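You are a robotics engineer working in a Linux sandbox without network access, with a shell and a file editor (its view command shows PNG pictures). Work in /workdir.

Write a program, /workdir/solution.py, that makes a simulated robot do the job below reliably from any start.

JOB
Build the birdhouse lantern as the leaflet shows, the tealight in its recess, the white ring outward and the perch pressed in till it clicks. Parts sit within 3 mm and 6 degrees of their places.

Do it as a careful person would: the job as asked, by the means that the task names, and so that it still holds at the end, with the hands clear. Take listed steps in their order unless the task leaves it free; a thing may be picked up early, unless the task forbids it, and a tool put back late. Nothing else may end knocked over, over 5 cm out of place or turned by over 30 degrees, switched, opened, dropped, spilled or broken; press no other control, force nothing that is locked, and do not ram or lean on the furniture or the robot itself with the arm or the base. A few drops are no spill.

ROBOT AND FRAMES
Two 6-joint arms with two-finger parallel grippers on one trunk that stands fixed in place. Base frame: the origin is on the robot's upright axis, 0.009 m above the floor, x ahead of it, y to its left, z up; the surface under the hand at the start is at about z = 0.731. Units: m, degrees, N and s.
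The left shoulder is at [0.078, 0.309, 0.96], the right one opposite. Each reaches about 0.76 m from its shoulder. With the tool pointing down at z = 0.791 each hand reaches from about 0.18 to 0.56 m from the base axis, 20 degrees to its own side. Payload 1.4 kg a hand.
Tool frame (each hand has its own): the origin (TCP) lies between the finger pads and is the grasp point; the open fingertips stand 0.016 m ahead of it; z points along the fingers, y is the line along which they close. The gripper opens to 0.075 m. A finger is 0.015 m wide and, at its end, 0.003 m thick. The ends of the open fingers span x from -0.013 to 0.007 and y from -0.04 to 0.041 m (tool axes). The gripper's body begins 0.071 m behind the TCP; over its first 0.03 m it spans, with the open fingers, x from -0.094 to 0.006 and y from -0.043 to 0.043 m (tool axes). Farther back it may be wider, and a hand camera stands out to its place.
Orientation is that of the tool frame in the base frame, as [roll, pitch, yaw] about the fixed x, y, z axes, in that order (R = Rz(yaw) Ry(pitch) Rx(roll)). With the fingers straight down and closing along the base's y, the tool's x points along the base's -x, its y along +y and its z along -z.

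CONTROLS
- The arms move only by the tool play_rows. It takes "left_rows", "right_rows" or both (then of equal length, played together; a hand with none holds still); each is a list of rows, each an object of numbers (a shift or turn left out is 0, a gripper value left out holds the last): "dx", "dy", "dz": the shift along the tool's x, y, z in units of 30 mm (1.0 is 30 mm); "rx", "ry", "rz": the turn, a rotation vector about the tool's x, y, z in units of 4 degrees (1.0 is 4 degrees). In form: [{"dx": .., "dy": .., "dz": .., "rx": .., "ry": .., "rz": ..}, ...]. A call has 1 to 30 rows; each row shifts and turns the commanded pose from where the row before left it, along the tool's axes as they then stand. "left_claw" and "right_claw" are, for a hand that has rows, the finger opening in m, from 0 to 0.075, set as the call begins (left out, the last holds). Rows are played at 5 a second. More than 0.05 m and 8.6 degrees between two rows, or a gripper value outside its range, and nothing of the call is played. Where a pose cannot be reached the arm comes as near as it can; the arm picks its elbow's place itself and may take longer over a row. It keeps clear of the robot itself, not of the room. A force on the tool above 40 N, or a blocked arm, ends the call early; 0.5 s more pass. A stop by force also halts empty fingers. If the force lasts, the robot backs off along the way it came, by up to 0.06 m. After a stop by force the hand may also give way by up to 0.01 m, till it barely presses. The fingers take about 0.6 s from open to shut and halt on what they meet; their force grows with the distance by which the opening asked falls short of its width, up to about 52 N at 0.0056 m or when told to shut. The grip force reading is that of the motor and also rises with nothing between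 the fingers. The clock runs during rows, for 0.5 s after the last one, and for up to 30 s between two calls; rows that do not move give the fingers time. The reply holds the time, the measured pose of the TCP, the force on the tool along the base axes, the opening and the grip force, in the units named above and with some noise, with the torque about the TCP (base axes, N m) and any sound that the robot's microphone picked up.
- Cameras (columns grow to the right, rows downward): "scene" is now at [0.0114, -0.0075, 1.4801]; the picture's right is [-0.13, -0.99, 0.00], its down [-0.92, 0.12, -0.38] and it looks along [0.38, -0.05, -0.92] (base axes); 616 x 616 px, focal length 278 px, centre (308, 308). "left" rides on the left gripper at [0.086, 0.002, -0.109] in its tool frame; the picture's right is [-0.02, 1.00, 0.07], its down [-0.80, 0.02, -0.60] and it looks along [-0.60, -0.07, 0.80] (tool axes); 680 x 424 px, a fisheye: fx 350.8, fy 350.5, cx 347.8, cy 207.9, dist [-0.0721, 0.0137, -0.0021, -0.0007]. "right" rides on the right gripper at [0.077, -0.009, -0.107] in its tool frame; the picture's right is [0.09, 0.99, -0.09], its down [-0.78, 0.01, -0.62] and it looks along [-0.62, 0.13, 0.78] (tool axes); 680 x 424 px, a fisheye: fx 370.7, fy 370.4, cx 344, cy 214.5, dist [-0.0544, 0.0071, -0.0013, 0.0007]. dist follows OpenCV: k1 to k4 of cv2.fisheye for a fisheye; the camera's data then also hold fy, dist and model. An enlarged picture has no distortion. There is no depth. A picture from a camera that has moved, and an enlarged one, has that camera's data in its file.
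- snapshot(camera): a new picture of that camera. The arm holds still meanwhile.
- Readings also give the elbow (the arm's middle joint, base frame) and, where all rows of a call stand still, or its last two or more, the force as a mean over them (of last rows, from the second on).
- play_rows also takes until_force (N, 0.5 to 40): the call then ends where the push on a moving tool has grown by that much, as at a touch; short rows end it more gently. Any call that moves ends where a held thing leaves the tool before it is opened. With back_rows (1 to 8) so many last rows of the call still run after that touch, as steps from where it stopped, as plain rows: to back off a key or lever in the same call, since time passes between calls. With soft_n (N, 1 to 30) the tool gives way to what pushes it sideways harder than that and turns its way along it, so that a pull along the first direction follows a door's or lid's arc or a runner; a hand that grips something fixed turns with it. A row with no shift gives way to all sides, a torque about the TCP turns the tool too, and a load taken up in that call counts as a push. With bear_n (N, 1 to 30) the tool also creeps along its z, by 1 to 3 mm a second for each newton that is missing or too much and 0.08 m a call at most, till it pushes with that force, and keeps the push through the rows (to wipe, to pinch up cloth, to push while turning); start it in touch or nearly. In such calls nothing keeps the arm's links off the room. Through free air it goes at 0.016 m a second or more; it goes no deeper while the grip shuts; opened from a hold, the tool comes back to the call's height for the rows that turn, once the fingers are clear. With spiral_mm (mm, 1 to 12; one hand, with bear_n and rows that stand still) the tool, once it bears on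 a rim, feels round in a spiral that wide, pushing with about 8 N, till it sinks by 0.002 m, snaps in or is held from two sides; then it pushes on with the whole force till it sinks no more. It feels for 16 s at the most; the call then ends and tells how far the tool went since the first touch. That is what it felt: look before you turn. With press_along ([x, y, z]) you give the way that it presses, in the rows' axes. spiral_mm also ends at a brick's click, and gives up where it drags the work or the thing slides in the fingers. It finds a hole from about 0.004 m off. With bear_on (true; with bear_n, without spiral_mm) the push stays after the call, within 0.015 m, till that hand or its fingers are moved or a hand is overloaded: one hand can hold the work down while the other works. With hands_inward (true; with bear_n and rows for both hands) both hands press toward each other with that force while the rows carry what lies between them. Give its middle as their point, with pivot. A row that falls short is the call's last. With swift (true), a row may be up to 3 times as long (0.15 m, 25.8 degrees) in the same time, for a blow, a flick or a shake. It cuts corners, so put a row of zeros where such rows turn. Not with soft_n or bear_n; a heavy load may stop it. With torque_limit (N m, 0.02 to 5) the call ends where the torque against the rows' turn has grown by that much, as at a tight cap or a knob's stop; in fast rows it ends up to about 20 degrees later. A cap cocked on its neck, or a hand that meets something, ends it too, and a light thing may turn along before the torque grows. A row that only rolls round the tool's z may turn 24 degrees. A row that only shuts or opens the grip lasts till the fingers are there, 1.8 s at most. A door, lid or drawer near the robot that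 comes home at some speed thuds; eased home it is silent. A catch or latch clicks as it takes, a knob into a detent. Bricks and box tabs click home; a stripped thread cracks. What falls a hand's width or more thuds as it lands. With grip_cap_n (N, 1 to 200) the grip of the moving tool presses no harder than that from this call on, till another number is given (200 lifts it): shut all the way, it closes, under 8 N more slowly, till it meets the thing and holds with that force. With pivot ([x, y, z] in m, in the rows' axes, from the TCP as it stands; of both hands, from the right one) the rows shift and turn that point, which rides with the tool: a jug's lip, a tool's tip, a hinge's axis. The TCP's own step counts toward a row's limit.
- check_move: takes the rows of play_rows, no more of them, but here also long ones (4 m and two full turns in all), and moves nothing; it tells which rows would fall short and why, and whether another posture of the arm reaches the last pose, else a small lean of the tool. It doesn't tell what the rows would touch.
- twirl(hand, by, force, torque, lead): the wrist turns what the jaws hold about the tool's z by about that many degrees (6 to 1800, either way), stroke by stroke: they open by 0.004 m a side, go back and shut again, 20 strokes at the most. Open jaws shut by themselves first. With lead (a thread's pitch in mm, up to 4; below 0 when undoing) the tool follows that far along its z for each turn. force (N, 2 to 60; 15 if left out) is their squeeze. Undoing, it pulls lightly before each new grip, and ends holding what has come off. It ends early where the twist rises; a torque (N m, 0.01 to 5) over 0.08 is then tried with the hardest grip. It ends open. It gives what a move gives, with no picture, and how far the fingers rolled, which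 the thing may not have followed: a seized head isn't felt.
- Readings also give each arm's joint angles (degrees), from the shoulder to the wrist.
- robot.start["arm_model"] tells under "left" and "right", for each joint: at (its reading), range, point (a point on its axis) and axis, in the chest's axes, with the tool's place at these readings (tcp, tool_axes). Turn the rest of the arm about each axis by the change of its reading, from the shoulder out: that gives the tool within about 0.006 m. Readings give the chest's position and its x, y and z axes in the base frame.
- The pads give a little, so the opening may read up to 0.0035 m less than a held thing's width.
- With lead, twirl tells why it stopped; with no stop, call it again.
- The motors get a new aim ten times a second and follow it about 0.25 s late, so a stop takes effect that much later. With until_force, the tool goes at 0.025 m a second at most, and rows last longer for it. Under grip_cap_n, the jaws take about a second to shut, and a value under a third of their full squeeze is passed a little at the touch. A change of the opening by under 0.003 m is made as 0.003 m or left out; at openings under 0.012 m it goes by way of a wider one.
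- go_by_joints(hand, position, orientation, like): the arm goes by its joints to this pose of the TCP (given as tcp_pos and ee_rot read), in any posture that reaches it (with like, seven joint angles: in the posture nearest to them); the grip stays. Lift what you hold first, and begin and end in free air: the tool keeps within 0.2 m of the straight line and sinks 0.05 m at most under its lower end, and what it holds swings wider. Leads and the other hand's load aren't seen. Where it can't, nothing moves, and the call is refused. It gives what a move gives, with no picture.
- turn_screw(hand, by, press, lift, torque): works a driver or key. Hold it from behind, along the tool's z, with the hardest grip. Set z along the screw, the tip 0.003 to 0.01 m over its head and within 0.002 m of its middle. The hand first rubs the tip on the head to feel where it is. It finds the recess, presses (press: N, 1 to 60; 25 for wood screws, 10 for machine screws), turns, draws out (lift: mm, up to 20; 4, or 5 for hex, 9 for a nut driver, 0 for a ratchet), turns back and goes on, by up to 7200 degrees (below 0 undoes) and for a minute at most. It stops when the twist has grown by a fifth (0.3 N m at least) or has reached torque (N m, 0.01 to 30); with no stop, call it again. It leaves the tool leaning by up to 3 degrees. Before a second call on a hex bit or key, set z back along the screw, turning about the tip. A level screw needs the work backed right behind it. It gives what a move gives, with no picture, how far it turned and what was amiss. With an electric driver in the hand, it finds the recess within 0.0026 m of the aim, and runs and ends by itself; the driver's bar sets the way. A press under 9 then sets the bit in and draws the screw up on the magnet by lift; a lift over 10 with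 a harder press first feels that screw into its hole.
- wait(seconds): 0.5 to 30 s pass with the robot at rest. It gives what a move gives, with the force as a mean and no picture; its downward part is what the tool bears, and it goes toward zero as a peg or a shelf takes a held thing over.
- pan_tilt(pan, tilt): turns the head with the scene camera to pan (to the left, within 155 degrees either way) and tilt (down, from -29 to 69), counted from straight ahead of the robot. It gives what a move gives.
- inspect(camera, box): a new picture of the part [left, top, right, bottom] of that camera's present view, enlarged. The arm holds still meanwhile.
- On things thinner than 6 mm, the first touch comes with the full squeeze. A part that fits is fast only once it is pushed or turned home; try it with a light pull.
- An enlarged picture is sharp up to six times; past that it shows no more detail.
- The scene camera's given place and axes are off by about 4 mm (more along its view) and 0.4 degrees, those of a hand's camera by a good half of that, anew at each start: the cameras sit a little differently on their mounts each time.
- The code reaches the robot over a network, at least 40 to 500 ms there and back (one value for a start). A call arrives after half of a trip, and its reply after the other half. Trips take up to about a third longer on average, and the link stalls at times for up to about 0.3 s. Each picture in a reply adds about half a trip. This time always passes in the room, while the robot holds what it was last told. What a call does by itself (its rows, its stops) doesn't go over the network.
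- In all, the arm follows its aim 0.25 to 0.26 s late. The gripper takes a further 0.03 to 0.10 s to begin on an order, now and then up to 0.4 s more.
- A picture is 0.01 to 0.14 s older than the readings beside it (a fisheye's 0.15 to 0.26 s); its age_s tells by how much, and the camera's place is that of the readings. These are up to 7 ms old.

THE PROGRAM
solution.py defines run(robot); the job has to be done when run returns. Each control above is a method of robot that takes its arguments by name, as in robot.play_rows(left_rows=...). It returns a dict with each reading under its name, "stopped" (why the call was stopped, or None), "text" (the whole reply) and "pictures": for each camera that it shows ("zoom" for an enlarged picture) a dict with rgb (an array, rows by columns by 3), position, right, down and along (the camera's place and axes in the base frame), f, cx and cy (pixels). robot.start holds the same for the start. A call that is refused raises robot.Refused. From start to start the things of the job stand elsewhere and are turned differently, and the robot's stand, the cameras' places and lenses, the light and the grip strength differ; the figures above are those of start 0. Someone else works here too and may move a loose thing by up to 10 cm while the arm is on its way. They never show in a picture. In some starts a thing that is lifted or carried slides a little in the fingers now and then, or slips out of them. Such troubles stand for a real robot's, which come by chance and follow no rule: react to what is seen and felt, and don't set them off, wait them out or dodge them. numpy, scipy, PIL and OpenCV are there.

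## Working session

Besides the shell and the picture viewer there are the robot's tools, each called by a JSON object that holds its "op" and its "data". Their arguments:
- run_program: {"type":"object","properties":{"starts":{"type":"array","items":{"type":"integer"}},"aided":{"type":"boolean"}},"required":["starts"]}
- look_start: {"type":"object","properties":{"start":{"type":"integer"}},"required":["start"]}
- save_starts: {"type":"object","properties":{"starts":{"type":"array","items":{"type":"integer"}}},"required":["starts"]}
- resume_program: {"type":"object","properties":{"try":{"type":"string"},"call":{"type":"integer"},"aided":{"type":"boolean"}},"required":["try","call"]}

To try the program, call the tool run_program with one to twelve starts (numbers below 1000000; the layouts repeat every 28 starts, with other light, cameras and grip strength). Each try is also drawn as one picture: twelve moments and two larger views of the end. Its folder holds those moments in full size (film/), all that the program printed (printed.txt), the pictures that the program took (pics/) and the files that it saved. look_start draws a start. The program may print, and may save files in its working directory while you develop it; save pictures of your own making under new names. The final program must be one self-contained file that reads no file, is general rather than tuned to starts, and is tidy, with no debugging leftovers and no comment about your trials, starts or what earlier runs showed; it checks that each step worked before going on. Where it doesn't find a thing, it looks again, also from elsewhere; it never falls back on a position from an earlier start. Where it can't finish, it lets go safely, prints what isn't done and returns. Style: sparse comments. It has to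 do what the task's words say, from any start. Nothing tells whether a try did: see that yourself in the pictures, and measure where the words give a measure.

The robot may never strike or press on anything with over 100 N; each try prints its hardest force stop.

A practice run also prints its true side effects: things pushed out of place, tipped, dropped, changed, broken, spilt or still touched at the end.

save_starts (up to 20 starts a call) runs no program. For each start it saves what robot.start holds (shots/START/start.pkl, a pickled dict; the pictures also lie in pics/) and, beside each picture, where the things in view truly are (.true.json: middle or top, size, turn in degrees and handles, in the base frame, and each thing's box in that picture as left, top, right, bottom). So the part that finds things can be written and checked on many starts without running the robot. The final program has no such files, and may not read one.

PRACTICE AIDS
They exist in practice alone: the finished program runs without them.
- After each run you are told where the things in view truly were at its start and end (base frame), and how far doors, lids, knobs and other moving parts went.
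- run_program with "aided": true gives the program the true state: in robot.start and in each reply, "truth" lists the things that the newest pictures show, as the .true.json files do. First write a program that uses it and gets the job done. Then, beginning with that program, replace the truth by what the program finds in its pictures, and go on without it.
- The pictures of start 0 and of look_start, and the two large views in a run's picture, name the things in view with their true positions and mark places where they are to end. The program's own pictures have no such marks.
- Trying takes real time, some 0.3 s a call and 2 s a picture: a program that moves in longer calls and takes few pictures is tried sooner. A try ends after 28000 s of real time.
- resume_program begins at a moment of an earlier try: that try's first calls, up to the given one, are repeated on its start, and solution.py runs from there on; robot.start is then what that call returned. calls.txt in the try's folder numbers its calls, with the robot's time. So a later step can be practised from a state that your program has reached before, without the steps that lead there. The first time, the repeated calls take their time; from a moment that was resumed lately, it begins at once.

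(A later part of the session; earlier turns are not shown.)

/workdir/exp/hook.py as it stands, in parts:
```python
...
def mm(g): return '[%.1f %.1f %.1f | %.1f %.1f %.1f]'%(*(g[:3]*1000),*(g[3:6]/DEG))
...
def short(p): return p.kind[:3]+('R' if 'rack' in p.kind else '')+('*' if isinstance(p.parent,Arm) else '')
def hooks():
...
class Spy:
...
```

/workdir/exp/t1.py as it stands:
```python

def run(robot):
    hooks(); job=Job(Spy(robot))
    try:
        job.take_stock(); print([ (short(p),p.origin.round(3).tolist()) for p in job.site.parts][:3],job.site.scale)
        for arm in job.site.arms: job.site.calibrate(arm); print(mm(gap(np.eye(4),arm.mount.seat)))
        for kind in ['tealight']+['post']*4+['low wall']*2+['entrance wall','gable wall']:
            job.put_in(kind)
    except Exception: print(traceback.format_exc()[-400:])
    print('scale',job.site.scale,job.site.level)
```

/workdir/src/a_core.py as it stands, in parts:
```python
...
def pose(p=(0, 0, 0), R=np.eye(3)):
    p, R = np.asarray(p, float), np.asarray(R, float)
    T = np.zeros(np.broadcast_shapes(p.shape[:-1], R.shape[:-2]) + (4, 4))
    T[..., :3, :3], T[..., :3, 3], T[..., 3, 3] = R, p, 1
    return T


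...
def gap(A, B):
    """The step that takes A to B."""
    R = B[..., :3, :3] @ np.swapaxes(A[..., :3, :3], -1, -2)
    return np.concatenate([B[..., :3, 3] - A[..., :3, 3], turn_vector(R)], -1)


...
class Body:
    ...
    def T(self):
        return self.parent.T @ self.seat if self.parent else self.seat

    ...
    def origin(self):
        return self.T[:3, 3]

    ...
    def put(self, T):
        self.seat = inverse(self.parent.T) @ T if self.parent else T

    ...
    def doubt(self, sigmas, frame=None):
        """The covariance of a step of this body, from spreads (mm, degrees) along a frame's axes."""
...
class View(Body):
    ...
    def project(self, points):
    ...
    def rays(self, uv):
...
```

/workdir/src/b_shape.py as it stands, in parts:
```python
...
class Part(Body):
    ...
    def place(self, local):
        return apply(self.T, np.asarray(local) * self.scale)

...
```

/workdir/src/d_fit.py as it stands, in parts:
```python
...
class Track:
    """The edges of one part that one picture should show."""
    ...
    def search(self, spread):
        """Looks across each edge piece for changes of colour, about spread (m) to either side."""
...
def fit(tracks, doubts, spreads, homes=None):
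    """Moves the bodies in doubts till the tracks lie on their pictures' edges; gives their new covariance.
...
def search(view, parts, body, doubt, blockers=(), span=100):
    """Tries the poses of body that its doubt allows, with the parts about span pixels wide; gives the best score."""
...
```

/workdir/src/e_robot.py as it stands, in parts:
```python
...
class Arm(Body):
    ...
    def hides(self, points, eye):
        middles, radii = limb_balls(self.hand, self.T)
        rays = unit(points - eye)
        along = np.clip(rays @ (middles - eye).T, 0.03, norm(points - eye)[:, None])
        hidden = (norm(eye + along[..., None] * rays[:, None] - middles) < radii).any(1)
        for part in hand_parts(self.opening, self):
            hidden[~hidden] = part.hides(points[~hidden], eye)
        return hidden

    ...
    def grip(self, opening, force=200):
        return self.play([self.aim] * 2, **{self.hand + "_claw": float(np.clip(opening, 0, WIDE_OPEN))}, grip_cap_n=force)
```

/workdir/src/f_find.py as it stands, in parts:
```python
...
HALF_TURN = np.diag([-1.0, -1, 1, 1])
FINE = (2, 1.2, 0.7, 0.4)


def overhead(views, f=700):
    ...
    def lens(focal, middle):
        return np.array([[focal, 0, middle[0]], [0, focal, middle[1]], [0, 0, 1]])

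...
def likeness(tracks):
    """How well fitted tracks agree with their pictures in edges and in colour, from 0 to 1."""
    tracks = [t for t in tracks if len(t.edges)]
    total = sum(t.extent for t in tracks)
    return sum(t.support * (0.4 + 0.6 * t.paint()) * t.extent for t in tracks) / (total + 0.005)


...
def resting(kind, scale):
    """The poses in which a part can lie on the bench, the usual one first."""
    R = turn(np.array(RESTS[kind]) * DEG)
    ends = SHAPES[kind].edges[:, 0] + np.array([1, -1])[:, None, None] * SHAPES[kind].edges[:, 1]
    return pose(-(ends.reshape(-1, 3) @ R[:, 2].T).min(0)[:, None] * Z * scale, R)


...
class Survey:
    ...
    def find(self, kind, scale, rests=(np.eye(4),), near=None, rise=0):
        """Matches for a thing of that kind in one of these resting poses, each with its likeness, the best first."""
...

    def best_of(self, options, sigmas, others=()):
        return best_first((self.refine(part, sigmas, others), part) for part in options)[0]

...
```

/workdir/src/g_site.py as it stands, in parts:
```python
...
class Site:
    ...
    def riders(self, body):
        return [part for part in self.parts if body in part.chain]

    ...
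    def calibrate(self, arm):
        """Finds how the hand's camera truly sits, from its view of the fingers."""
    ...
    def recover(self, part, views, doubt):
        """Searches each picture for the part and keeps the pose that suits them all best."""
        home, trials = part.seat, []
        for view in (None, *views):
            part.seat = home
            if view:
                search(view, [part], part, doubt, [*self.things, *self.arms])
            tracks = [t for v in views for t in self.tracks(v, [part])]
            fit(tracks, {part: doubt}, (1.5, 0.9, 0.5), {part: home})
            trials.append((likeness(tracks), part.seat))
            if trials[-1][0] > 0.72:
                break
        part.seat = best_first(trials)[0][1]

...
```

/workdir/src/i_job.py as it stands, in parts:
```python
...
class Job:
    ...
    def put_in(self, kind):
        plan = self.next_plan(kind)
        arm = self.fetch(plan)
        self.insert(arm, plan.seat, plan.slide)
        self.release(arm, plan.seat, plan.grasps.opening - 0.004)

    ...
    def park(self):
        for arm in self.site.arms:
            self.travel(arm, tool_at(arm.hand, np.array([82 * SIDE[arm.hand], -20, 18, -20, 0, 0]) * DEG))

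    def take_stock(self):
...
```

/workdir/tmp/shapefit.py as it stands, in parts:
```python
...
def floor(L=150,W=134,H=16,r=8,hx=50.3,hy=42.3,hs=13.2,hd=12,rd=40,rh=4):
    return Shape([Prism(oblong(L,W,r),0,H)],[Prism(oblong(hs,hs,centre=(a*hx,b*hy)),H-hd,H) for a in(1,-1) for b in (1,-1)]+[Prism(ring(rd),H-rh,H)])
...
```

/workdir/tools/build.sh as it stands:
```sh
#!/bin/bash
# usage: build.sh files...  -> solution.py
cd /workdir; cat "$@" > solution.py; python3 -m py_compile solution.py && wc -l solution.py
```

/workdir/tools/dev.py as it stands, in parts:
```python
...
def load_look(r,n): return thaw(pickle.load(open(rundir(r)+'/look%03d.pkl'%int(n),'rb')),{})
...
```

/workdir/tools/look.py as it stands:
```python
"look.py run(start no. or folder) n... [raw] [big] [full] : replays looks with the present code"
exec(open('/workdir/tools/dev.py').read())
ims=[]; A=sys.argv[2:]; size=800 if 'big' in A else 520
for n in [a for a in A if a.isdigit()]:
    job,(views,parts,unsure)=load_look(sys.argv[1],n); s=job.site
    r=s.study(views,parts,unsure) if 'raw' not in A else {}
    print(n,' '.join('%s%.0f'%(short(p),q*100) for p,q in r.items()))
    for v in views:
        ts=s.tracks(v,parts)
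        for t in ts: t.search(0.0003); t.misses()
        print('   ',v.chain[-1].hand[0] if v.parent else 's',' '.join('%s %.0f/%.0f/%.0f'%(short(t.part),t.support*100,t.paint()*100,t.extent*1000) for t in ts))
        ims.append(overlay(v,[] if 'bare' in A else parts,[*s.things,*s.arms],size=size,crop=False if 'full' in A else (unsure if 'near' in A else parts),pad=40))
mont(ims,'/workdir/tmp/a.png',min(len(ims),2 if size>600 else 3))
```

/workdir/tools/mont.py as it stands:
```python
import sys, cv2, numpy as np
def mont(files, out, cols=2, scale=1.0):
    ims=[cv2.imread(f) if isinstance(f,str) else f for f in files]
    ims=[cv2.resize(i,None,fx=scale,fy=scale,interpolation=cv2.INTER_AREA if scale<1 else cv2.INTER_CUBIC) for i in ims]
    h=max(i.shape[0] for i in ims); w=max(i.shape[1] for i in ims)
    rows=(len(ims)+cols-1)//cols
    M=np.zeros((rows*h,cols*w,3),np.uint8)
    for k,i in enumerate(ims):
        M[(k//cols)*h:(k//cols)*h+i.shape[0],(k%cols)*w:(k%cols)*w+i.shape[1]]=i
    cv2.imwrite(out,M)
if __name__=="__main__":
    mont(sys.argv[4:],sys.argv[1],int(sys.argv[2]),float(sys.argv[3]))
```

```bash
cd /workdir && python - <<'E'
p='src/f_find.py'; s=open(p).read()
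s=s.replace("""    def best_of(self,""",'''    def follow(self, group):
        """Looks for a thing and what rides on it where it was, then up to a hand's length away."""
        root, home, blockers = group[0], group[0].seat, [*group, *self.blockers]
        for spread, swing in ((3, 2), (40, 10)):
            search(self.map, group, root, root.doubt([spread, spread, 0, 0, 0, swing], pose(root.middle)), blockers, 90)
            tracks = [Track(tile, part, blockers) for tile in self.tiles for part in group]
            fit(tracks, {root: root.doubt([3, 3, 0, 0, 0, 3], pose(root.middle))}, FINE)
            if likeness(tracks) > FOUND:
                return True
            root.seat = home
        return False

    def best_of(self,''')
s=s.replace("FINE = (2, 1.2, 0.7, 0.4)\n","FINE = (2, 1.2, 0.7, 0.4)\nFOUND = 0.48\n")
open(p,'w').write(s)
p='src/g_site.py'; s=open(p).read()
s+='''
    def refind(self):
        """Checks where everything is and searches the bench for what has gone from its place."""
        survey, missing = self.survey(), []
        for root in [part for part in self.parts if not part.parent]:
            group = sorted(self.riders(root), key=lambda part: len(part.chain))
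            if survey.follow(group):
                survey.blockers += group
            else:
                missing.append(root)
        for part in missing:
            for score, match in survey.find(part.kind, part.scale, resting(part.kind, part.scale))[:1]:
                print('   refound', part.kind, score, match.origin)
                if score > FOUND:
                    part.put(match.T)
'''
open(p,'w').write(s)
p='src/i_job.py'; s=open(p).read()
s+='''
    def recover(self):
        for arm in self.site.arms:
            if not arm.load:
                arm.grip(arm.opening + 0.012)
        self.park()
        self.site.refind()
'''
open(p,'w').write(s)
open('exp/t1.py','w').write('''
def run(robot):
    hooks(); job=Job(Spy(robot)); n=0
    try:
        job.take_stock(); print([ (short(p),p.origin.round(3).tolist()) for p in job.site.parts][:3],job.site.scale)
        for arm in job.site.arms: job.site.calibrate(arm); print(mm(gap(np.eye(4),arm.mount.seat)))
        for kind in ['tealight']+['post']*4+['low wall']*2+['entrance wall','gable wall']:
            while True:
                try: job.put_in(kind); break
                except Trouble as t:
                    print('TROUBLE',t); n+=1
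                    if n>1 or 'where it was' not in str(t): raise
                    job.recover()
    except Exception: print(traceback.format_exc()[-400:])
    print('scale',job.site.scale,job.site.level)
''')
E
tools/build.sh src/*.py exp/hook.py exp/t1.py
```

```text
1759 solution.py
```

{"op": "run_program", "data": {"starts": [19]}}

```text
start 19: the program ran to its end; ended at 392 s after 247 calls; force stops 0; side effects: bh post2 is still touched; picture: runs/022_start19/film.png
truly, at the start (base frame, m): birdhouse floor middle [0.273, 0.034, 0.742], turned -177.0 degrees; corner post middle [0.419, 0.256, 0.783], turned -89.0 degrees; corner post middle [0.483, 0.248, 0.783], turned -1.0 degrees; corner post middle [0.411, 0.197, 0.783], turned 178.0 degrees; corner post middle [0.476, 0.189, 0.783], turned 173.0 degrees; entrance wall middle [0.556, -0.139, 0.8], turned -103.0 degrees; low wall middle [0.494, -0.125, 0.778], turned 77.0 degrees; low wall middle [0.47, -0.233, 0.778], turned 77.0 degrees; gable wall middle [0.531, -0.247, 0.8], turned -103.0 degrees; roof middle [0.262, 0.232, 0.771], turned 88.0 degrees; wooden bird middle [0.4, -0.235, 0.758], turned 10.0 degrees; battery tealight middle [0.447, -0.017, 0.752], turned 122.0 degrees; perch middle [0.386, -0.095, 0.741], turned -98.0 degrees; napkin holder middle [0.366, -0.484, 0.748], turned -85.0 degrees; post rack middle [0.441, 0.174, 0.742], turned -97.0 degrees; warp roller middle [0.296, 0.398, 0.749], turned -17.0 degrees
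truly, at the end (base frame, m): birdhouse floor middle [0.275, 0.035, 0.742], turned -179.0 degrees; corner post middle [0.324, 0.077, 0.783], turned 1.0 degrees; corner post middle [0.226, -0.007, 0.783], turned -178.0 degrees; corner post middle [0.225, 0.074, 0.795], turned 91.0 degrees; corner post middle [0.325, -0.006, 0.783], turned -88.0 degrees; entrance wall middle [0.556, -0.139, 0.8], turned -103.0 degrees; low wall middle [0.494, -0.125, 0.778], turned 77.0 degrees; low wall middle [0.47, -0.233, 0.778], turned 77.0 degrees; gable wall middle [0.531, -0.247, 0.8], turned -103.0 degrees; roof middle [0.262, 0.232, 0.771], turned 88.0 degrees; wooden bird middle [0.4, -0.235, 0.758], turned 10.0 degrees; battery tealight middle [0.275, 0.035, 0.763], turned -54.0 degrees; perch middle [0.386, -0.095, 0.741], turned -98.0 degrees; post rack middle [0.441, 0.174, 0.742], turned -97.0 degrees; napkin holder middle [0.366, -0.484, 0.748], turned -85.0 degrees; wall rack middle [0.514, -0.187, 0.743], turned -103.0 degrees
```

```bash
cd /workdir && cat $(ls -d runs/*_start19 | tail -1)/log.txt | cut -c1-230 | head -80
```

```text
[('flo', [0.27, 0.038, 0.74]), ('roo', [0.26, 0.235, 0.74]), ('walR', [0.51, -0.18, 0.74])] 0.9761074675473748
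[-2.6 0.4 -1.8 | -0.2 0.1 -0.3]
[0.2 -0.2 -2.7 | -0.2 0.1 -0.1]
PLAN c17 t50 cpu23 tealight 0.2 left [[0.0, 0.0, 12.0]] pitch 0 0 skew 0 slide 0.003 [0. 0.]
 L1 c23 sl tea75 l[-4.6 6.7 -0.9 | -0.2 1.0 0.2] r[-0.6 5.6 -0.3 | 0.0 -0.0 0.2] tea[0.7 -0.1 -0.9 | 0.0 -0.0 -0.0]
  grip c28 36.3 mm 6.6 N
  grip c30 36.3 mm 6.0 N
 L2 c31 l tea*64 tea*[-0.8 0.2 3.9 | -0.2 -0.6 0.0]
 L3 c34 sl flo98 tea*55 l[4.3 -1.3 1.8 | 1.0 -1.4 -3.2] r[-1.5 -2.2 -0.2 | -0.0 0.0 -0.2] tea*[0.2 -0.3 -0.9 | -0.0 -0.5 0.1]
   miss [[-3.49, 1.94, 22.03]] [ 0.3 -1.1 -3.1] [-0.2  2.1  0.6]
  view dropped left
 L4 c38 sl flo97 tea*[-0.0 0.0 0.0 | -0.0 -0.0 -0.0]
   miss [[-0.61, -0.58, 4.29]] [ 0.2 -0.   0.1] [-0.8 -0.5  1.7]
 L5 c46 l flo96 tea*54 tea*[-0.4 -0.2 0.9 | -0.2 -0.3 0.1]
   miss [[0.87, 0.22, -3.69]] [-0.   0.1 -0.2] [-0.1 -0.1  0.6]
 L6 c48 l flo96 tea*52 tea*[-0.4 0.1 0.4 | -0.1 0.0 -0.0]
   miss [[0.35, 0.31, -3.58]] [-0. -0.  0.] [-1.7  0.9  0.3]
 L7 c51 l flo97 tea[-0.3 -0.5 0.0 | 0.0 -0.0 0.0]
   placed None [-0.3 -0.5  0.   0.  -0.  -0. ]
PLAN c51 t103 cpu26 post 0.0 left [[0.0, 0.0, 68.0]] pitch 0 0 skew 0 slide 0 [49. 41.]
  view dropped left
 L8 c55 sl posR97 pos91 pos86 pos95 pos97 pos[-0.3 0.2 0.0 | 0.0 0.0 0.2]
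  grip c60 19.1 mm 56.3 N
  grip c62 19.1 mm 56.2 N
 L9 c63 l  pos*[0.0 0.0 -0.0 | -0.0 -0.0 -0.0]
  view dropped left
 L10 c67 sl flo99 tea71 pos*94 pos*[-1.5 -0.7 0.1 | 0.6 -2.2 -0.1]
   miss [[-0.59, 0.06, 20.87]] [-0.7 -1.9 -0.2] [-1.4  1.9  0.6]
 L11 c70 sl flo99 tea71 pos*80 l[1.1 0.2 2.0 | -0.1 0.0 -0.7] r[0.1 0.8 1.4 | -0.0 -0.0 -0.2] pos*[6.8 -0.6 -1.9 | 0.3 3.5 0.6]
   miss [[5.99, 0.21, 7.01]] [-0.1  3.3 -1. ] [-3.   2.3  0.2]
  view dropped left
 L12 c78 l  pos*[0.0 -0.0 0.0 | -0.0 0.0 -0.0]
   miss [[-1.2, 0.84, -3.88]] [ 0.1 -0.1  0.1] [-0.4 -0.2  1.5]
 L13 c80 l flo96 tea65 pos*95 l[-1.4 -0.7 0.3 | -0.1 0.4 1.0] flo[0.8 0.2 -1.0 | -0.0 0.0 -0.4] pos*[-0.5 0.2 2.1 | -0.1 -1.3 0.3]
   miss [[-0.44, 0.17, -9.92]] [-0.1 -1.3  0.9] [ 2.7 -2.5 10.5]
 L14 c83 l flo95 pos95 tea65 l[1.4 0.7 -1.9 | 0.1 -0.1 0.2] flo[0.2 -0.3 -1.3 | 0.0 -0.0 -0.1] pos[0.5 0.1 0.0 | 0.1 0.0 -0.3]
   placed 0.9458557817562027 [ 0.5  0.1  0.   0.1  0.  -0.3]
PLAN c83 t167 cpu29 post 0.0 left [[0.0, 0.0, 69.0]] pitch 0 0 skew 0 slide 0 [ 49. -41.]
 L15 c87 sl posR97 pos96 pos94 pos93 l[2.3 -1.8 -1.4 | -0.1 -0.5 -0.7] r[0.6 -0.4 -3.2 | -0.0 -0.0 -0.0] posR[1.8 0.7 -2.9 | 0.0 0.0 -0.0] pos[-0.1 0.1 0.1 | -0.0 -0.1 0.4]
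  grip c91 19.1 mm 56.3 N
  grip c93 19.1 mm 56.4 N
 L16 c94 l  pos*[0.0 0.0 0.0 | 0.0 0.0 0.0]
  view dropped left
 L17 c97 sl flo97 pos92 tea66 pos*63 flo[1.2 0.6 -0.1 | 0.0 -0.0 -1.1] pos*[0.9 0.0 0.2 | -0.0 0.7 0.1]
   miss [[2.38, 4.69, 17.68]] [0.4 1.1 0.6] [ 2.2 -1.1 -1. ]
 L18 c102 sl flo99 pos93 tea64 pos*90 pos*[-0.3 0.4 0.1 | -0.5 -0.7 0.4]
   miss [[1.01, -0.02, 2.99]] [ 0.3 -0.2 -0.6] [ 1.7 -2.7 -0.8]
  view dropped left
 L19 c110 l  pos*[0.0 0.0 0.0 | -0.0 -0.0 -0.0]
   miss [[-0.03, -0.49, -1.24]] [-0.1 -0.1 -0.1] [ 1.  -1.2  3. ]
 L20 c114 sl flo99 pos93 tea64 pos*90 pos*[-0.2 -0.3 -0.6 | 0.1 -0.1 0.7]
   miss [[-1.19, 0.62, 4.59]] [-0.3  0.1 -0.7] [-0.1  0.2 -0.9]
 L21 c119 l flo99 pos95 tea65 pos*92 pos*[0.1 -0.1 0.9 | 0.0 0.1 0.4]
   miss [[-0.62, -0.69, -2.83]] [-0.4  0.2 -0.1] [-0.5  0.3  2.1]
 L22 c121 l flo99 pos95 tea66 pos*92 pos*[-0.0 0.0 0.1 | 0.0 0.1 0.2]
   miss [[-0.72, -0.32, -10.88]] [-0.3  0.2 -0.5] [ 1.3 -1.   4.4]
  view dropped left
 L23 c124 l  pos[0.0 0.0 0.0 | 0.0 0.0 0.0]
   placed None [0. 0. 0. 0. 0. 0.]
PLAN c124 t246 cpu31 post 0.0 left [[0.0, 0.0, 69.0]] pitch 0 0 skew 0 slide 0 [-49. -41.]
 L24 c128 sl posR97 pos95 pos92 l[0.0 -1.1 2.7 | -0.9 -0.3 -0.4] r[-0.8 0.3 1.7 | -0.0 -0.0 0.0] posR[-1.1 -0.5 1.8 | 0.0 -0.0 0.0] pos[0.2 -0.0 -0.0 | 0.0 0.0 -0.1]
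  grip c131 19.1 mm 55.9 N
  grip c133 19.1 mm 56.1 N
 L25 c134 l pos*92 pos*[0.3 0.3 0.2 | -0.2 -0.1 0.4]
 L26 c138 sl flo96 pos93 pos93 tea68 pos*91 l[0.0 1.7 0.2 | 0.7 -0.3 -0.7] flo[0.9 0.3 0.7 | -0.0 0.0 0.1] pos*[-0.2 -0.7 -0.5 | 0.5 0.4 0.1]
   miss [[-0.06, 0.52, 20.64]] [ 0.8  0.  -0.4] [-1.2  1.5  0.6]
 L27 c142 sl flo98 pos94 pos96 tea63 pos*94 pos*[0.2 -0.1 0.2 | -0.2 -0.5 0.1]
   miss [[0.2, 0.13, 3.16]] [-0.5 -0.2 -0.1] [ 0.1 -0.8 -0.1]
 L28 c150 l flo98 pos95 pos96 tea63 pos*91 pos*[-0.1 0.0 0.2 | -0.0 -0.0 0.2]
   miss [[-0.98, 2.77, 0.17]] [0.4 0.2 0.1] [ 1.5 -3.   6.9]
 L29 c155 sl flo98 pos93 pos96 tea65 pos*90 l[1.2 -0.3 -1.0 | -0.1 -0.0 0.3] pos*[0.3 0.1 -0.4 | -0.1 0.1 0.1]
   miss [[0.43, -0.59, 3.93]] [-0.1 -0.2  0.1] [-0.5  1.2  0. ]
 L30 c161 l flo97 pos94 pos97 tea64 pos*92 pos*[-0.5 -0.1 0.0 | 0.2 -0.3 -0.2]
   miss [[-0.18, -0.77, -3.14]] [-0.4  0.1  0.1] [-0.4 -0.1  2.5]
 L31 c163 l flo98 pos93 tea65 pos*[-0.0 -0.0 0.0 | 0.0 -0.0 -0.0]
   miss [[-0.15, -0.47, -10.05]] [-0.2  0.3  0.2] [-0.8  0.8  0.8]
 L32 c166 l flo97 pos92 pos93 pos96 tea63 pos[-0.0 -0.1 0.0 | -0.0 0.1 0.6]
   placed 0.9303288706331995 [-0.  -0.1  0.  -0.   0.1  0.6]
PLAN c166 t323 cpu34 post 0.0 left [[0.0, 0.0, 69.0]] pitch 0 0 skew 0 slide 0 [-49.  41.]
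 L33 c170 sl posR97 pos95 l[0.9 -0.3 1.6 | -0.2 0.0 -0.1] pos[-0.1 -0.1 0.0 | 0.1 0.0 0.6]
```

```bash
cd /workdir && cat $(ls -d runs/*_start19 | tail -1)/log.txt | cut -c1-200 | tail -n +81 | head -40; python tools/look.py 19 4 8 9 11 12 full | cut -c1-150
```

```text
  grip c173 19.1 mm 56.2 N
  grip c175 19.1 mm 56.4 N
 L34 c176 l pos*95 pos*[-0.4 0.5 1.5 | -0.5 -0.1 -0.1]
  view dropped left
 L35 c179 sl flo96 pos91 pos*82 pos*[1.4 0.1 -0.3 | -0.1 0.8 -0.0]
   miss [[0.58, 2.55, 20.37]] [ 0.6 -0.3  0.3] [-0.1  0.2  1.9]
  view dropped left
 L36 c184 sl flo97 pos85 pos*88 pos*[-0.2 -0.0 0.0 | 0.0 -0.2 0.0]
   miss [[-0.16, -0.92, 4.31]] [-0.4 -0.   0. ] [ 0.3 -1.2 -0.9]
 L37 c192 l flo90 pos94 pos99 pos92 tea65 pos*87 pos*[-1.2 -0.2 -0.4 | 0.3 -0.8 -0.4]
   miss [[-0.1, -0.25, -1.77]] [-0.3  0.   0.2] [0.5 0.3 1.5]
 L38 c197 sl flo98 pos92 pos81 pos*92 pos*[-0.1 -0.6 0.7 | 0.4 0.3 -0.0]
   miss [[-0.41, -1.63, 3.09]] [ 0.3  0.4 -0.5] [ 2.2 -2.  -0.5]
  view dropped left
 L39 c201 l  pos*[-0.0 0.0 0.0 | 0.0 0.0 0.0]
   miss [[0.53, 0.41, -0.65]] [-0.2  0.1 -0. ] [-1.4  0.1  6.7]
  view dropped left
 L40 c205 sl flo98 pos85 pos*83 pos*[-0.2 0.0 -0.0 | -0.0 -0.1 0.0]
   miss [[0.59, -0.06, 2.56]] [ 0.  -0.2  0.2] [-0.6  0.7 -0.7]
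 L41 c213 l flo95 pos96 tea52 pos*96 pos*[0.5 -0.0 -1.5 | -0.0 -0.3 0.1]
   miss [[-0.3, -0.05, -1.29]] [-0.1 -0.2 -0.5] [-0.2 -0.2  1.8]
 L42 c218 sl flo97 pos95 pos98 pos95 tea67 pos*87 pos*[-0.6 -0.2 1.7 | 0.1 0.3 0.5]
   miss [[-0.38, 0.06, 1.59]] [0.4 0.1 0. ] [ 2.  -1.9 -0.5]
  view dropped left
 L43 c226 l  pos*[0.0 0.0 0.0 | -0.0 -0.0 0.0]
   miss [[-0.52, -0.47, -1.96]] [ 0.2 -0.2  0. ] [1.4 0.4 0.3]
 L44 c231 sl flo98 pos87 pos88 pos*88 pos*[-0.2 -0.5 0.1 | 0.3 0.2 0.0]
   miss [[1.16, -0.75, 4.29]] [-0.2  0.4  0. ] [-1.   0.8 -0.2]
  view dropped left
 L45 c237 l  pos*[0.0 0.0 0.0 | 0.0 -0.0 0.0]
   miss [[-0.41, 0.38, -1.87]] [-0.2 -0.   0.2] [-0.9 -0.2  4.1]
  view dropped left
 L46 c242 sl flo97 pos88 pos*82 pos*[0.4 0.0 -0.2 | -0.0 0.2 -0.0]
   miss [[-0.11, 1.26, 4.91]] [ 0.1 -0.3  0.1] [ 0.5 -1.  -0.8]
 L47 c247 l flo92 pos94 pos97 pos93 tea62 pos*87 pos*[0.3 0.2 -0.4 | -0.1 -0.4 0.1]
   miss [[1.26, 0.32, 0.39]] [-0.4 -0.3  0.1] [ 0.9  0.2 10.4]
TROUBLE the post does not go in
back (most recent call last):
  File "solution.py", line 1753, in run
    try: job.put_in(kind); break
4 flo96
    s flo 98/99/616
    l 
8 posR96 pos90 pos87 pos95 pos97
    s posR 97/100/796 pos 92/100/387 pos 90/100/131 pos 97/100/267 pos 99/100/210
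    l 
9 
    l 
11 flo99 tea70 pos*77
    s flo 99/100/915 tea 95/60/203 pos* 73/100/106
    l flo 97/100/743 tea 94/51/199 pos* 79/100/357
12 
    l 
```

View /workdir/tmp/a.png

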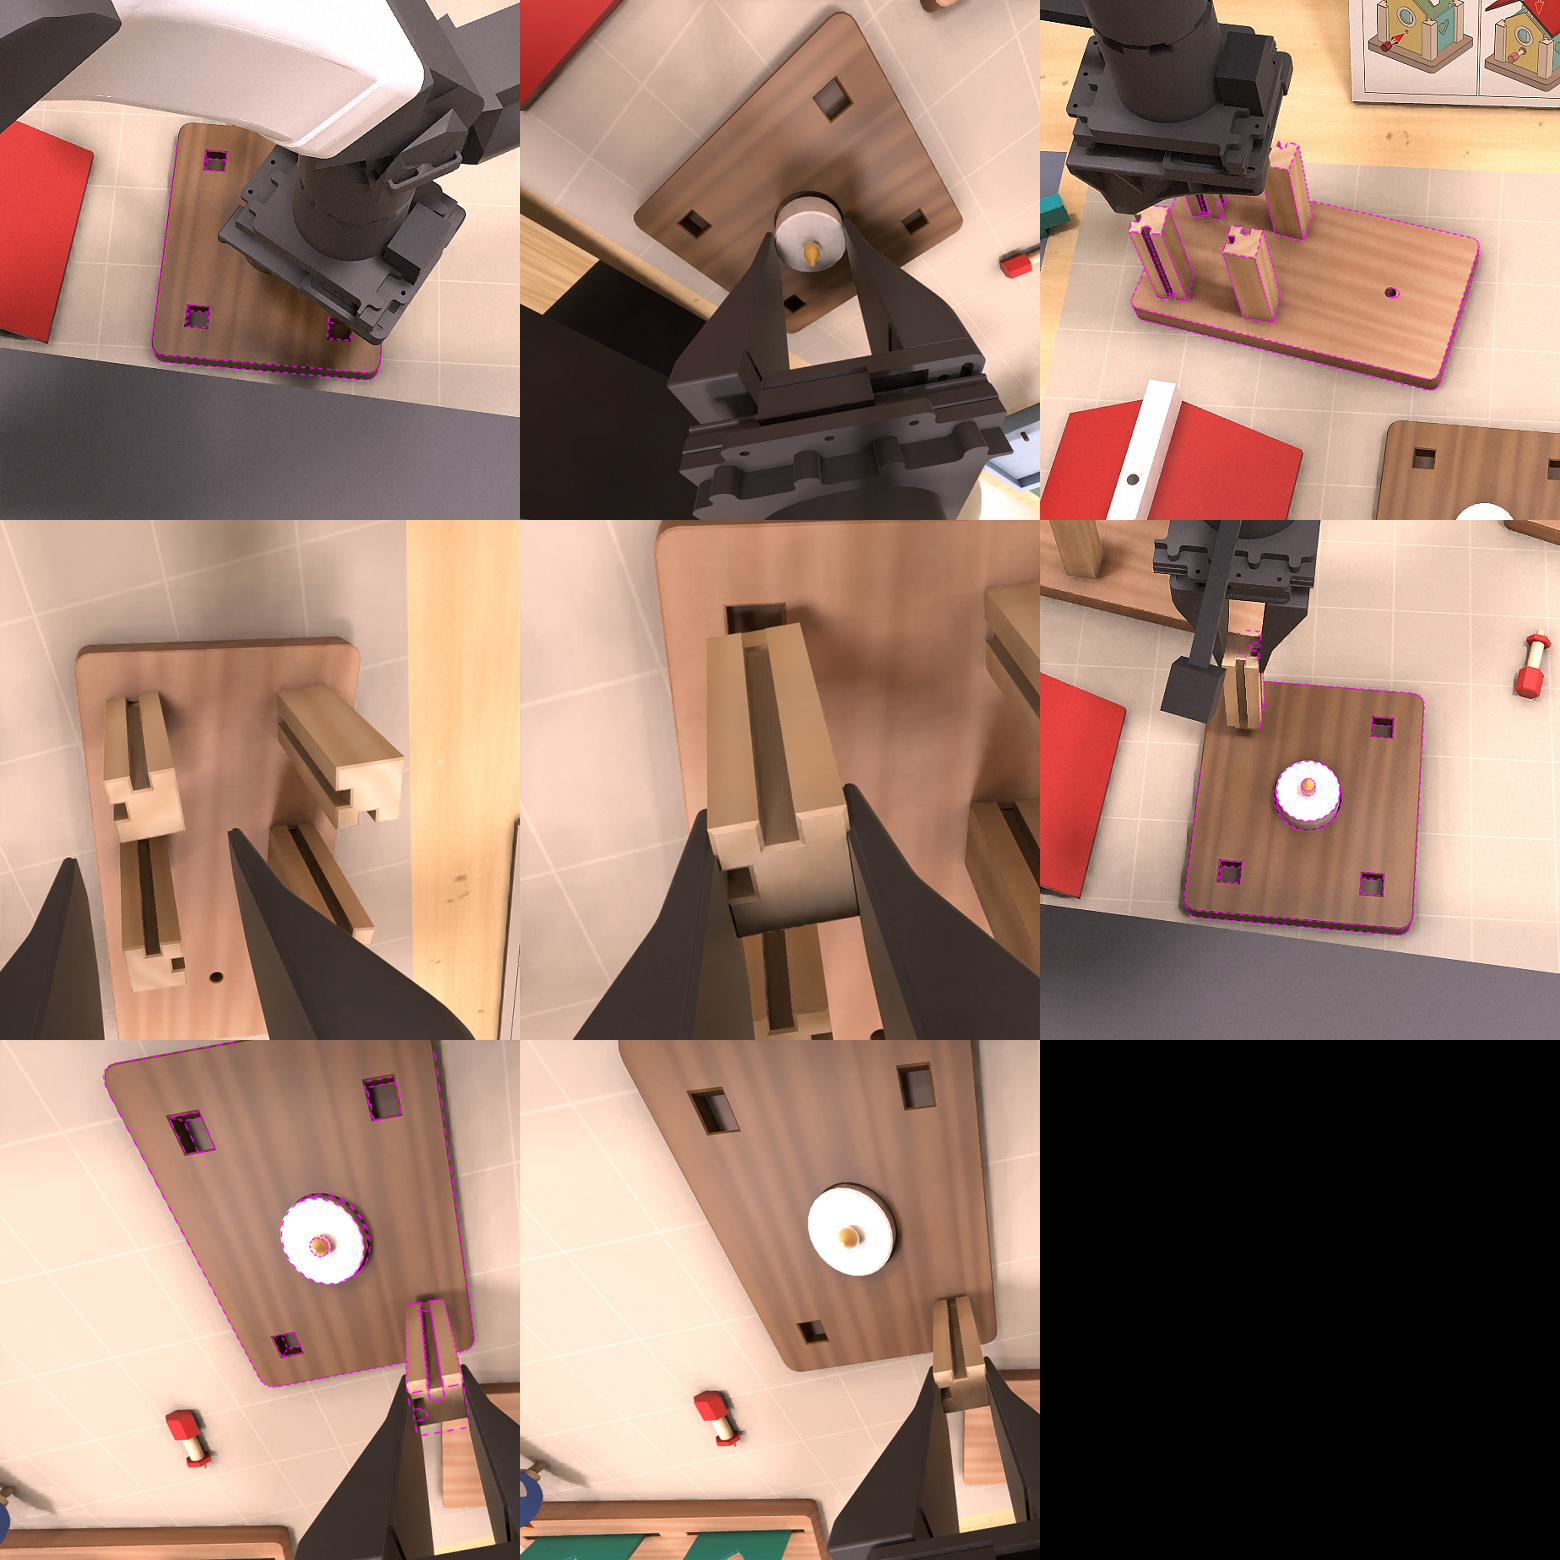

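```bash
cd /workdir && python - <<'E'
p='src/e_robot.py'; s=open(p).read()
s=s.replace("hidden[~hidden] = part.hides(points[~hidden], eye)","hidden[~hidden] = part.hides(points[~hidden], eye + 0.02 * rays[~hidden])")
open(p,'w').write(s)
E
python tools/look.py 19 9 11 43 47 near | cut -c1-150
```

```text
Traceback (most recent call last):
  File "/workdir/tools/look.py", line 6, in <module>
    r=s.study(views,parts,unsure) if 'raw' not in A else {}
      ~~~~~~~^^^^^^^^^^^^^^^^^^^^
  File "/workdir/src/g_site.py", line 97, in study
    self.recover(part, views, doubts[part])
    ~~~~~~~~~~~~^^^^^^^^^^^^^^^^^^^^^^^^^^^
  File "/workdir/src/g_site.py", line 135, in recover
    tracks = [t for v in views for t in self.tracks(v, [part])]
                                        ~~~~~~~~~~~^^^^^^^^^^^
  File "/workdir/src/g_site.py", line 75, in tracks
    return [t for part in parts if len((t := Track(view, part, blockers)).edges)]
                                             ~~~~~^^^^^^^^^^^^^^^^^^^^^^
  File "/workdir/src/d_fit.py", line 41, in __init__
    k = k[~other.hides(part.place(edges[k, 0]), view.origin)]
           ~~~~~~~~~~~^^^^^^^^^^^^^^^^^^^^^^^^^^^^^^^^^^^^^^
  File "/workdir/src/e_robot.py", line 140, in hides
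    hidden[~hidden] = part.hides(points[~hidden], eye + 0.02 * rays[~hidden])
                      ~~~~~~~~~~^^^^^^^^^^^^^^^^^^^^^^^^^^^^^^^^^^^^^^^^^^^^^
  File "/workdir/src/b_shape.py", line 127, in hides
    return self.shape.hides(self.local(points), self.local(eye))
           ~~~~~~~~~~~~~~~~^^^^^^^^^^^^^^^^^^^^^^^^^^^^^^^^^^^^^
  File "/workdir/src/b_shape.py", line 90, in hides
    probes = points[k, None] + t[..., None] * (eye - points[k])[:, None]
                                               ~~~~^~~~~~~~~~~
ValueError: operands could not be broadcast together with shapes (123,3) (2,3) 
```

View /workdir/tmp/a.png

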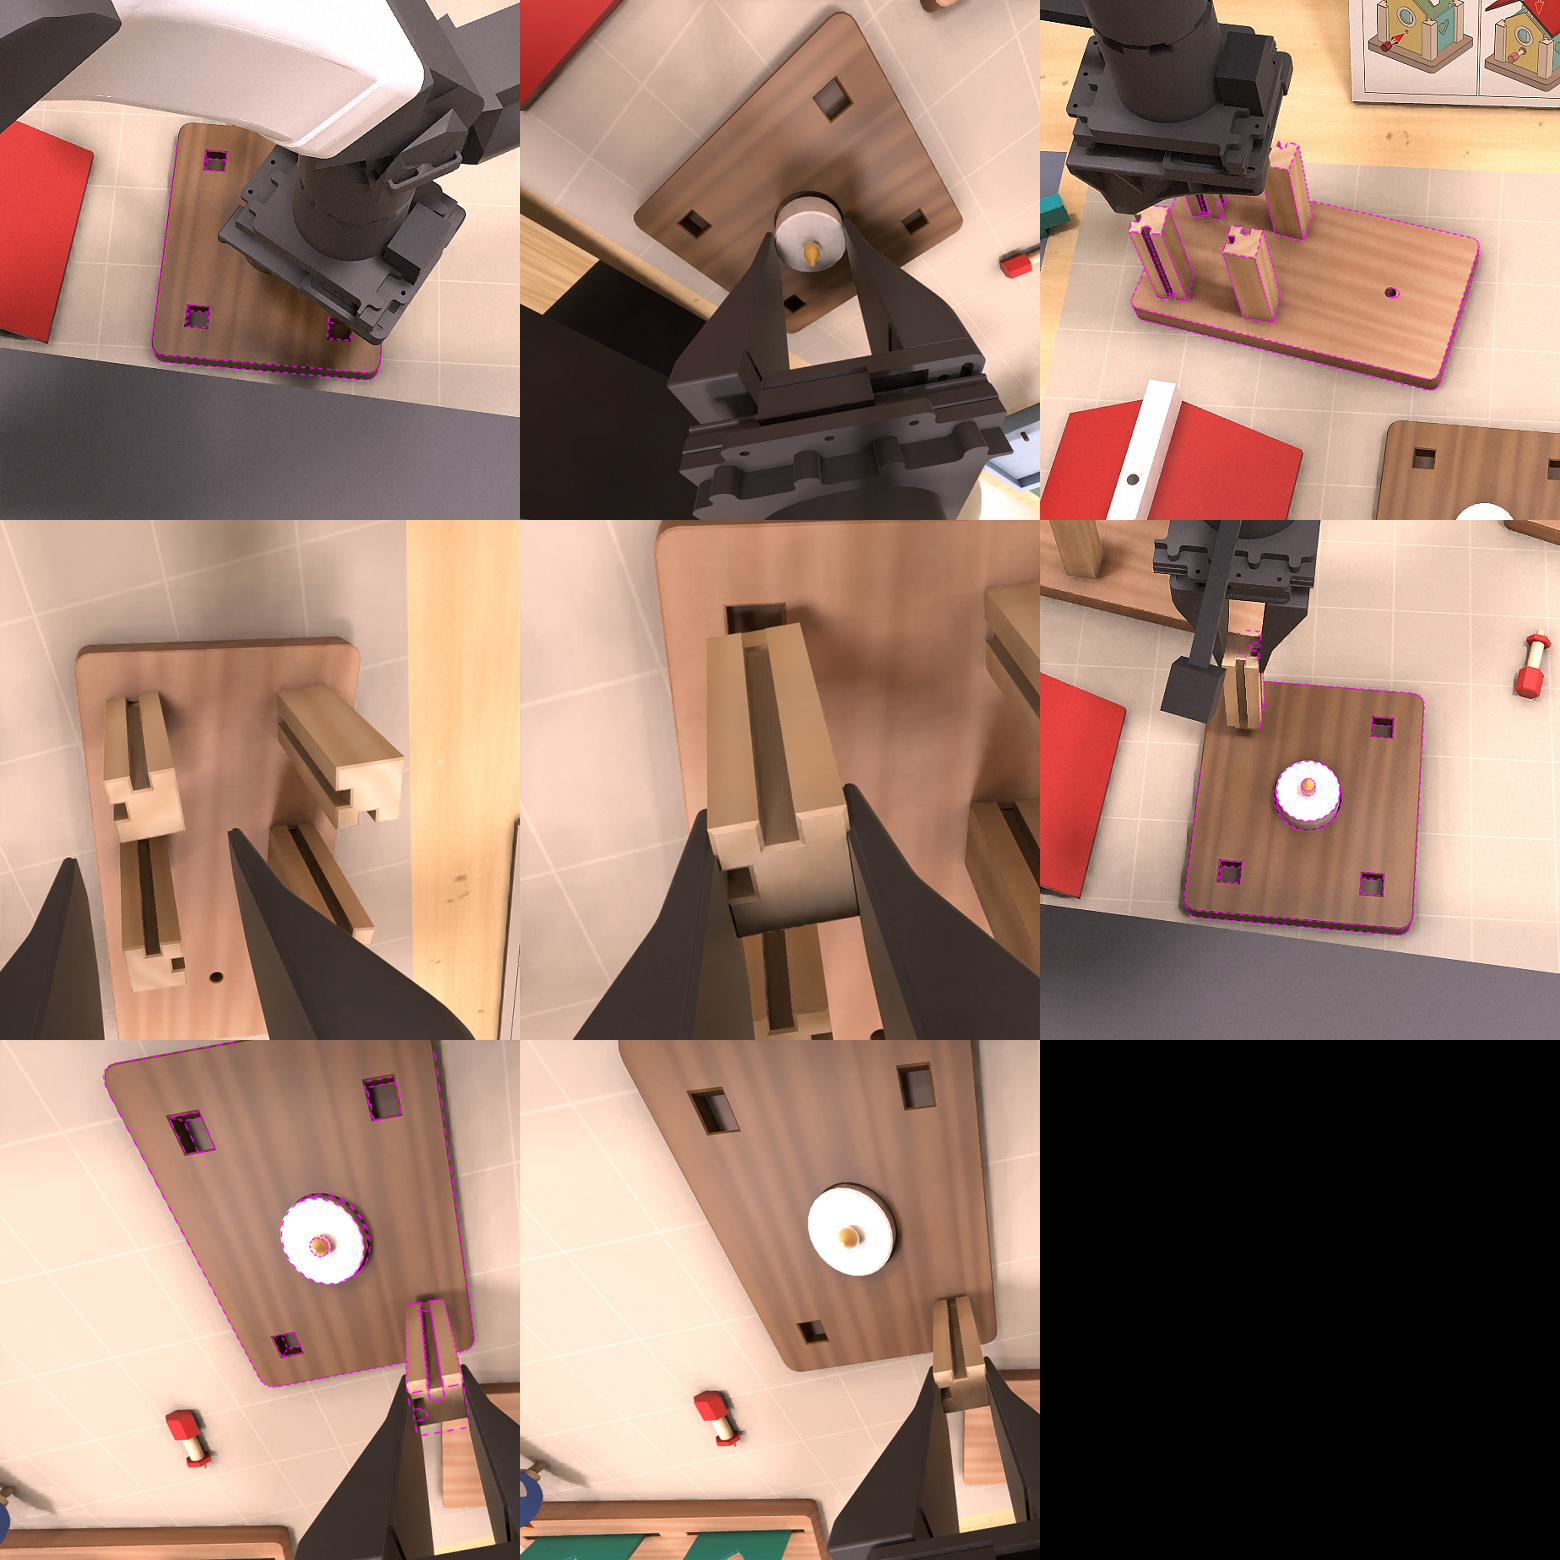

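```bash
cd /workdir && sed -i 's/(eye - points\[k\])\[:, None\]/(eye - points)[k, None]/' src/b_shape.py && sed -i '2i import os; os.path.exists("/workdir/tmp/a.png") and os.remove("/workdir/tmp/a.png")' tools/look.py && python tools/look.py 19 9 11 43 47 near | cut -c1-150
cat > tmp/x.py <<'E'
exec(open('/workdir/tools/dev.py').read())
job,(views,parts,unsure)=load_look('19',47); s=job.site; a=s.arms[1]
print(a.T.round(3), a.lens.project(job.floor.middle), a.lens.origin, [(t.part.kind,round(t.extent,3)) for t in s.tracks(a.lens,parts)])
E
python tmp/x.py
```

```text
9 pos*77
    l pos* 77/100/358
11 flo99 tea70 pos*77
    s flo 99/100/915 tea 95/60/203 pos* 73/100/106
    l flo 97/100/743 tea 94/51/199 pos* 79/100/357
43 flo94 pos94 pos98 pos92 tea67 pos*88
    l flo 95/100/572 pos 95/100/420 pos 100/100/328 pos 92/100/548 tea 93/56/188 pos* 90/100/207
47 flo92 pos93 pos97 pos92 tea65 pos*87
    l flo 93/100/599 pos 94/100/419 pos 98/100/346 pos 93/100/563 tea 89/57/188 pos* 89/100/207
[[-0.116 -0.859  0.498  0.302]
 [-0.617  0.455  0.642 -0.3  ]
 [-0.778 -0.233 -0.583  0.919]
 [ 0.     0.     0.     1.   ]] [506.2022 146.036 ] [ 0.245  -0.4284  0.9236] [('floor', np.float64(0.546)), ('post', np.float64(0.51)), ('post', np.float64(0.309)), ('post', np.float64(0.472)), ('tealight', np.float64(0.155)), ('post', np.float64(0.323))]
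```

```bash
cd /workdir && python - <<'E'
p='src/g_site.py'; s=open(p).read()
s=s.replace("            if trials[-1][0] > 0.72:\n","            if all(track.support > 0.87 for track in tracks):\n")
open(p,'w').write(s)
E
tools/build.sh src/*.py exp/hook.py exp/t1.py
```

```text
1759 solution.py
```

{"op": "run_program", "data": {"starts": [19]}}

```text
start 19: the program ran to its end; ended at 589 s after 388 calls; force stops 0; side effects: the hand isn't clear of bh back; picture: runs/023_start19/film.png
truly, at the start (base frame, m): birdhouse floor middle [0.273, 0.034, 0.742], turned -177.0 degrees; corner post middle [0.419, 0.256, 0.783], turned -89.0 degrees; corner post middle [0.483, 0.248, 0.783], turned -1.0 degrees; corner post middle [0.411, 0.197, 0.783], turned 178.0 degrees; corner post middle [0.476, 0.189, 0.783], turned 173.0 degrees; entrance wall middle [0.556, -0.139, 0.8], turned -103.0 degrees; low wall middle [0.494, -0.125, 0.778], turned 77.0 degrees; low wall middle [0.47, -0.233, 0.778], turned 77.0 degrees; gable wall middle [0.531, -0.247, 0.8], turned -103.0 degrees; roof middle [0.262, 0.232, 0.771], turned 88.0 degrees; wooden bird middle [0.4, -0.235, 0.758], turned 10.0 degrees; battery tealight middle [0.447, -0.017, 0.752], turned 122.0 degrees; perch middle [0.386, -0.095, 0.741], turned -98.0 degrees; napkin holder middle [0.366, -0.484, 0.748], turned -85.0 degrees; post rack middle [0.441, 0.174, 0.742], turned -97.0 degrees; warp roller middle [0.296, 0.398, 0.749], turned -17.0 degrees
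truly, at the end (base frame, m): birdhouse floor middle [0.273, 0.033, 0.742], turned -177.0 degrees; corner post middle [0.226, -0.011, 0.783], turned -177.0 degrees; corner post middle [0.32, 0.077, 0.783], turned 3.0 degrees; corner post middle [0.221, 0.072, 0.783], turned 93.0 degrees; corner post middle [0.325, -0.005, 0.783], turned -87.0 degrees; entrance wall middle [0.271, 0.074, 0.811], turned -177.0 degrees; low wall middle [0.322, 0.036, 0.789], turned 93.0 degrees; low wall middle [0.224, 0.03, 0.789], turned 94.0 degrees; gable wall middle [0.276, -0.009, 0.811], turned -177.0 degrees; roof middle [0.262, 0.232, 0.771], turned 88.0 degrees; wooden bird middle [0.4, -0.235, 0.758], turned 10.0 degrees; battery tealight middle [0.273, 0.034, 0.763], turned -52.0 degrees; perch middle [0.386, -0.095, 0.741], turned -98.0 degrees; warp roller middle [0.296, 0.398, 0.749], turned -17.0 degrees; warp roller middle [0.202, 0.441, 0.749], turned 13.0 degrees; spring comb middle [0.377, 0.43, 0.75], turned 5.0 degrees
```

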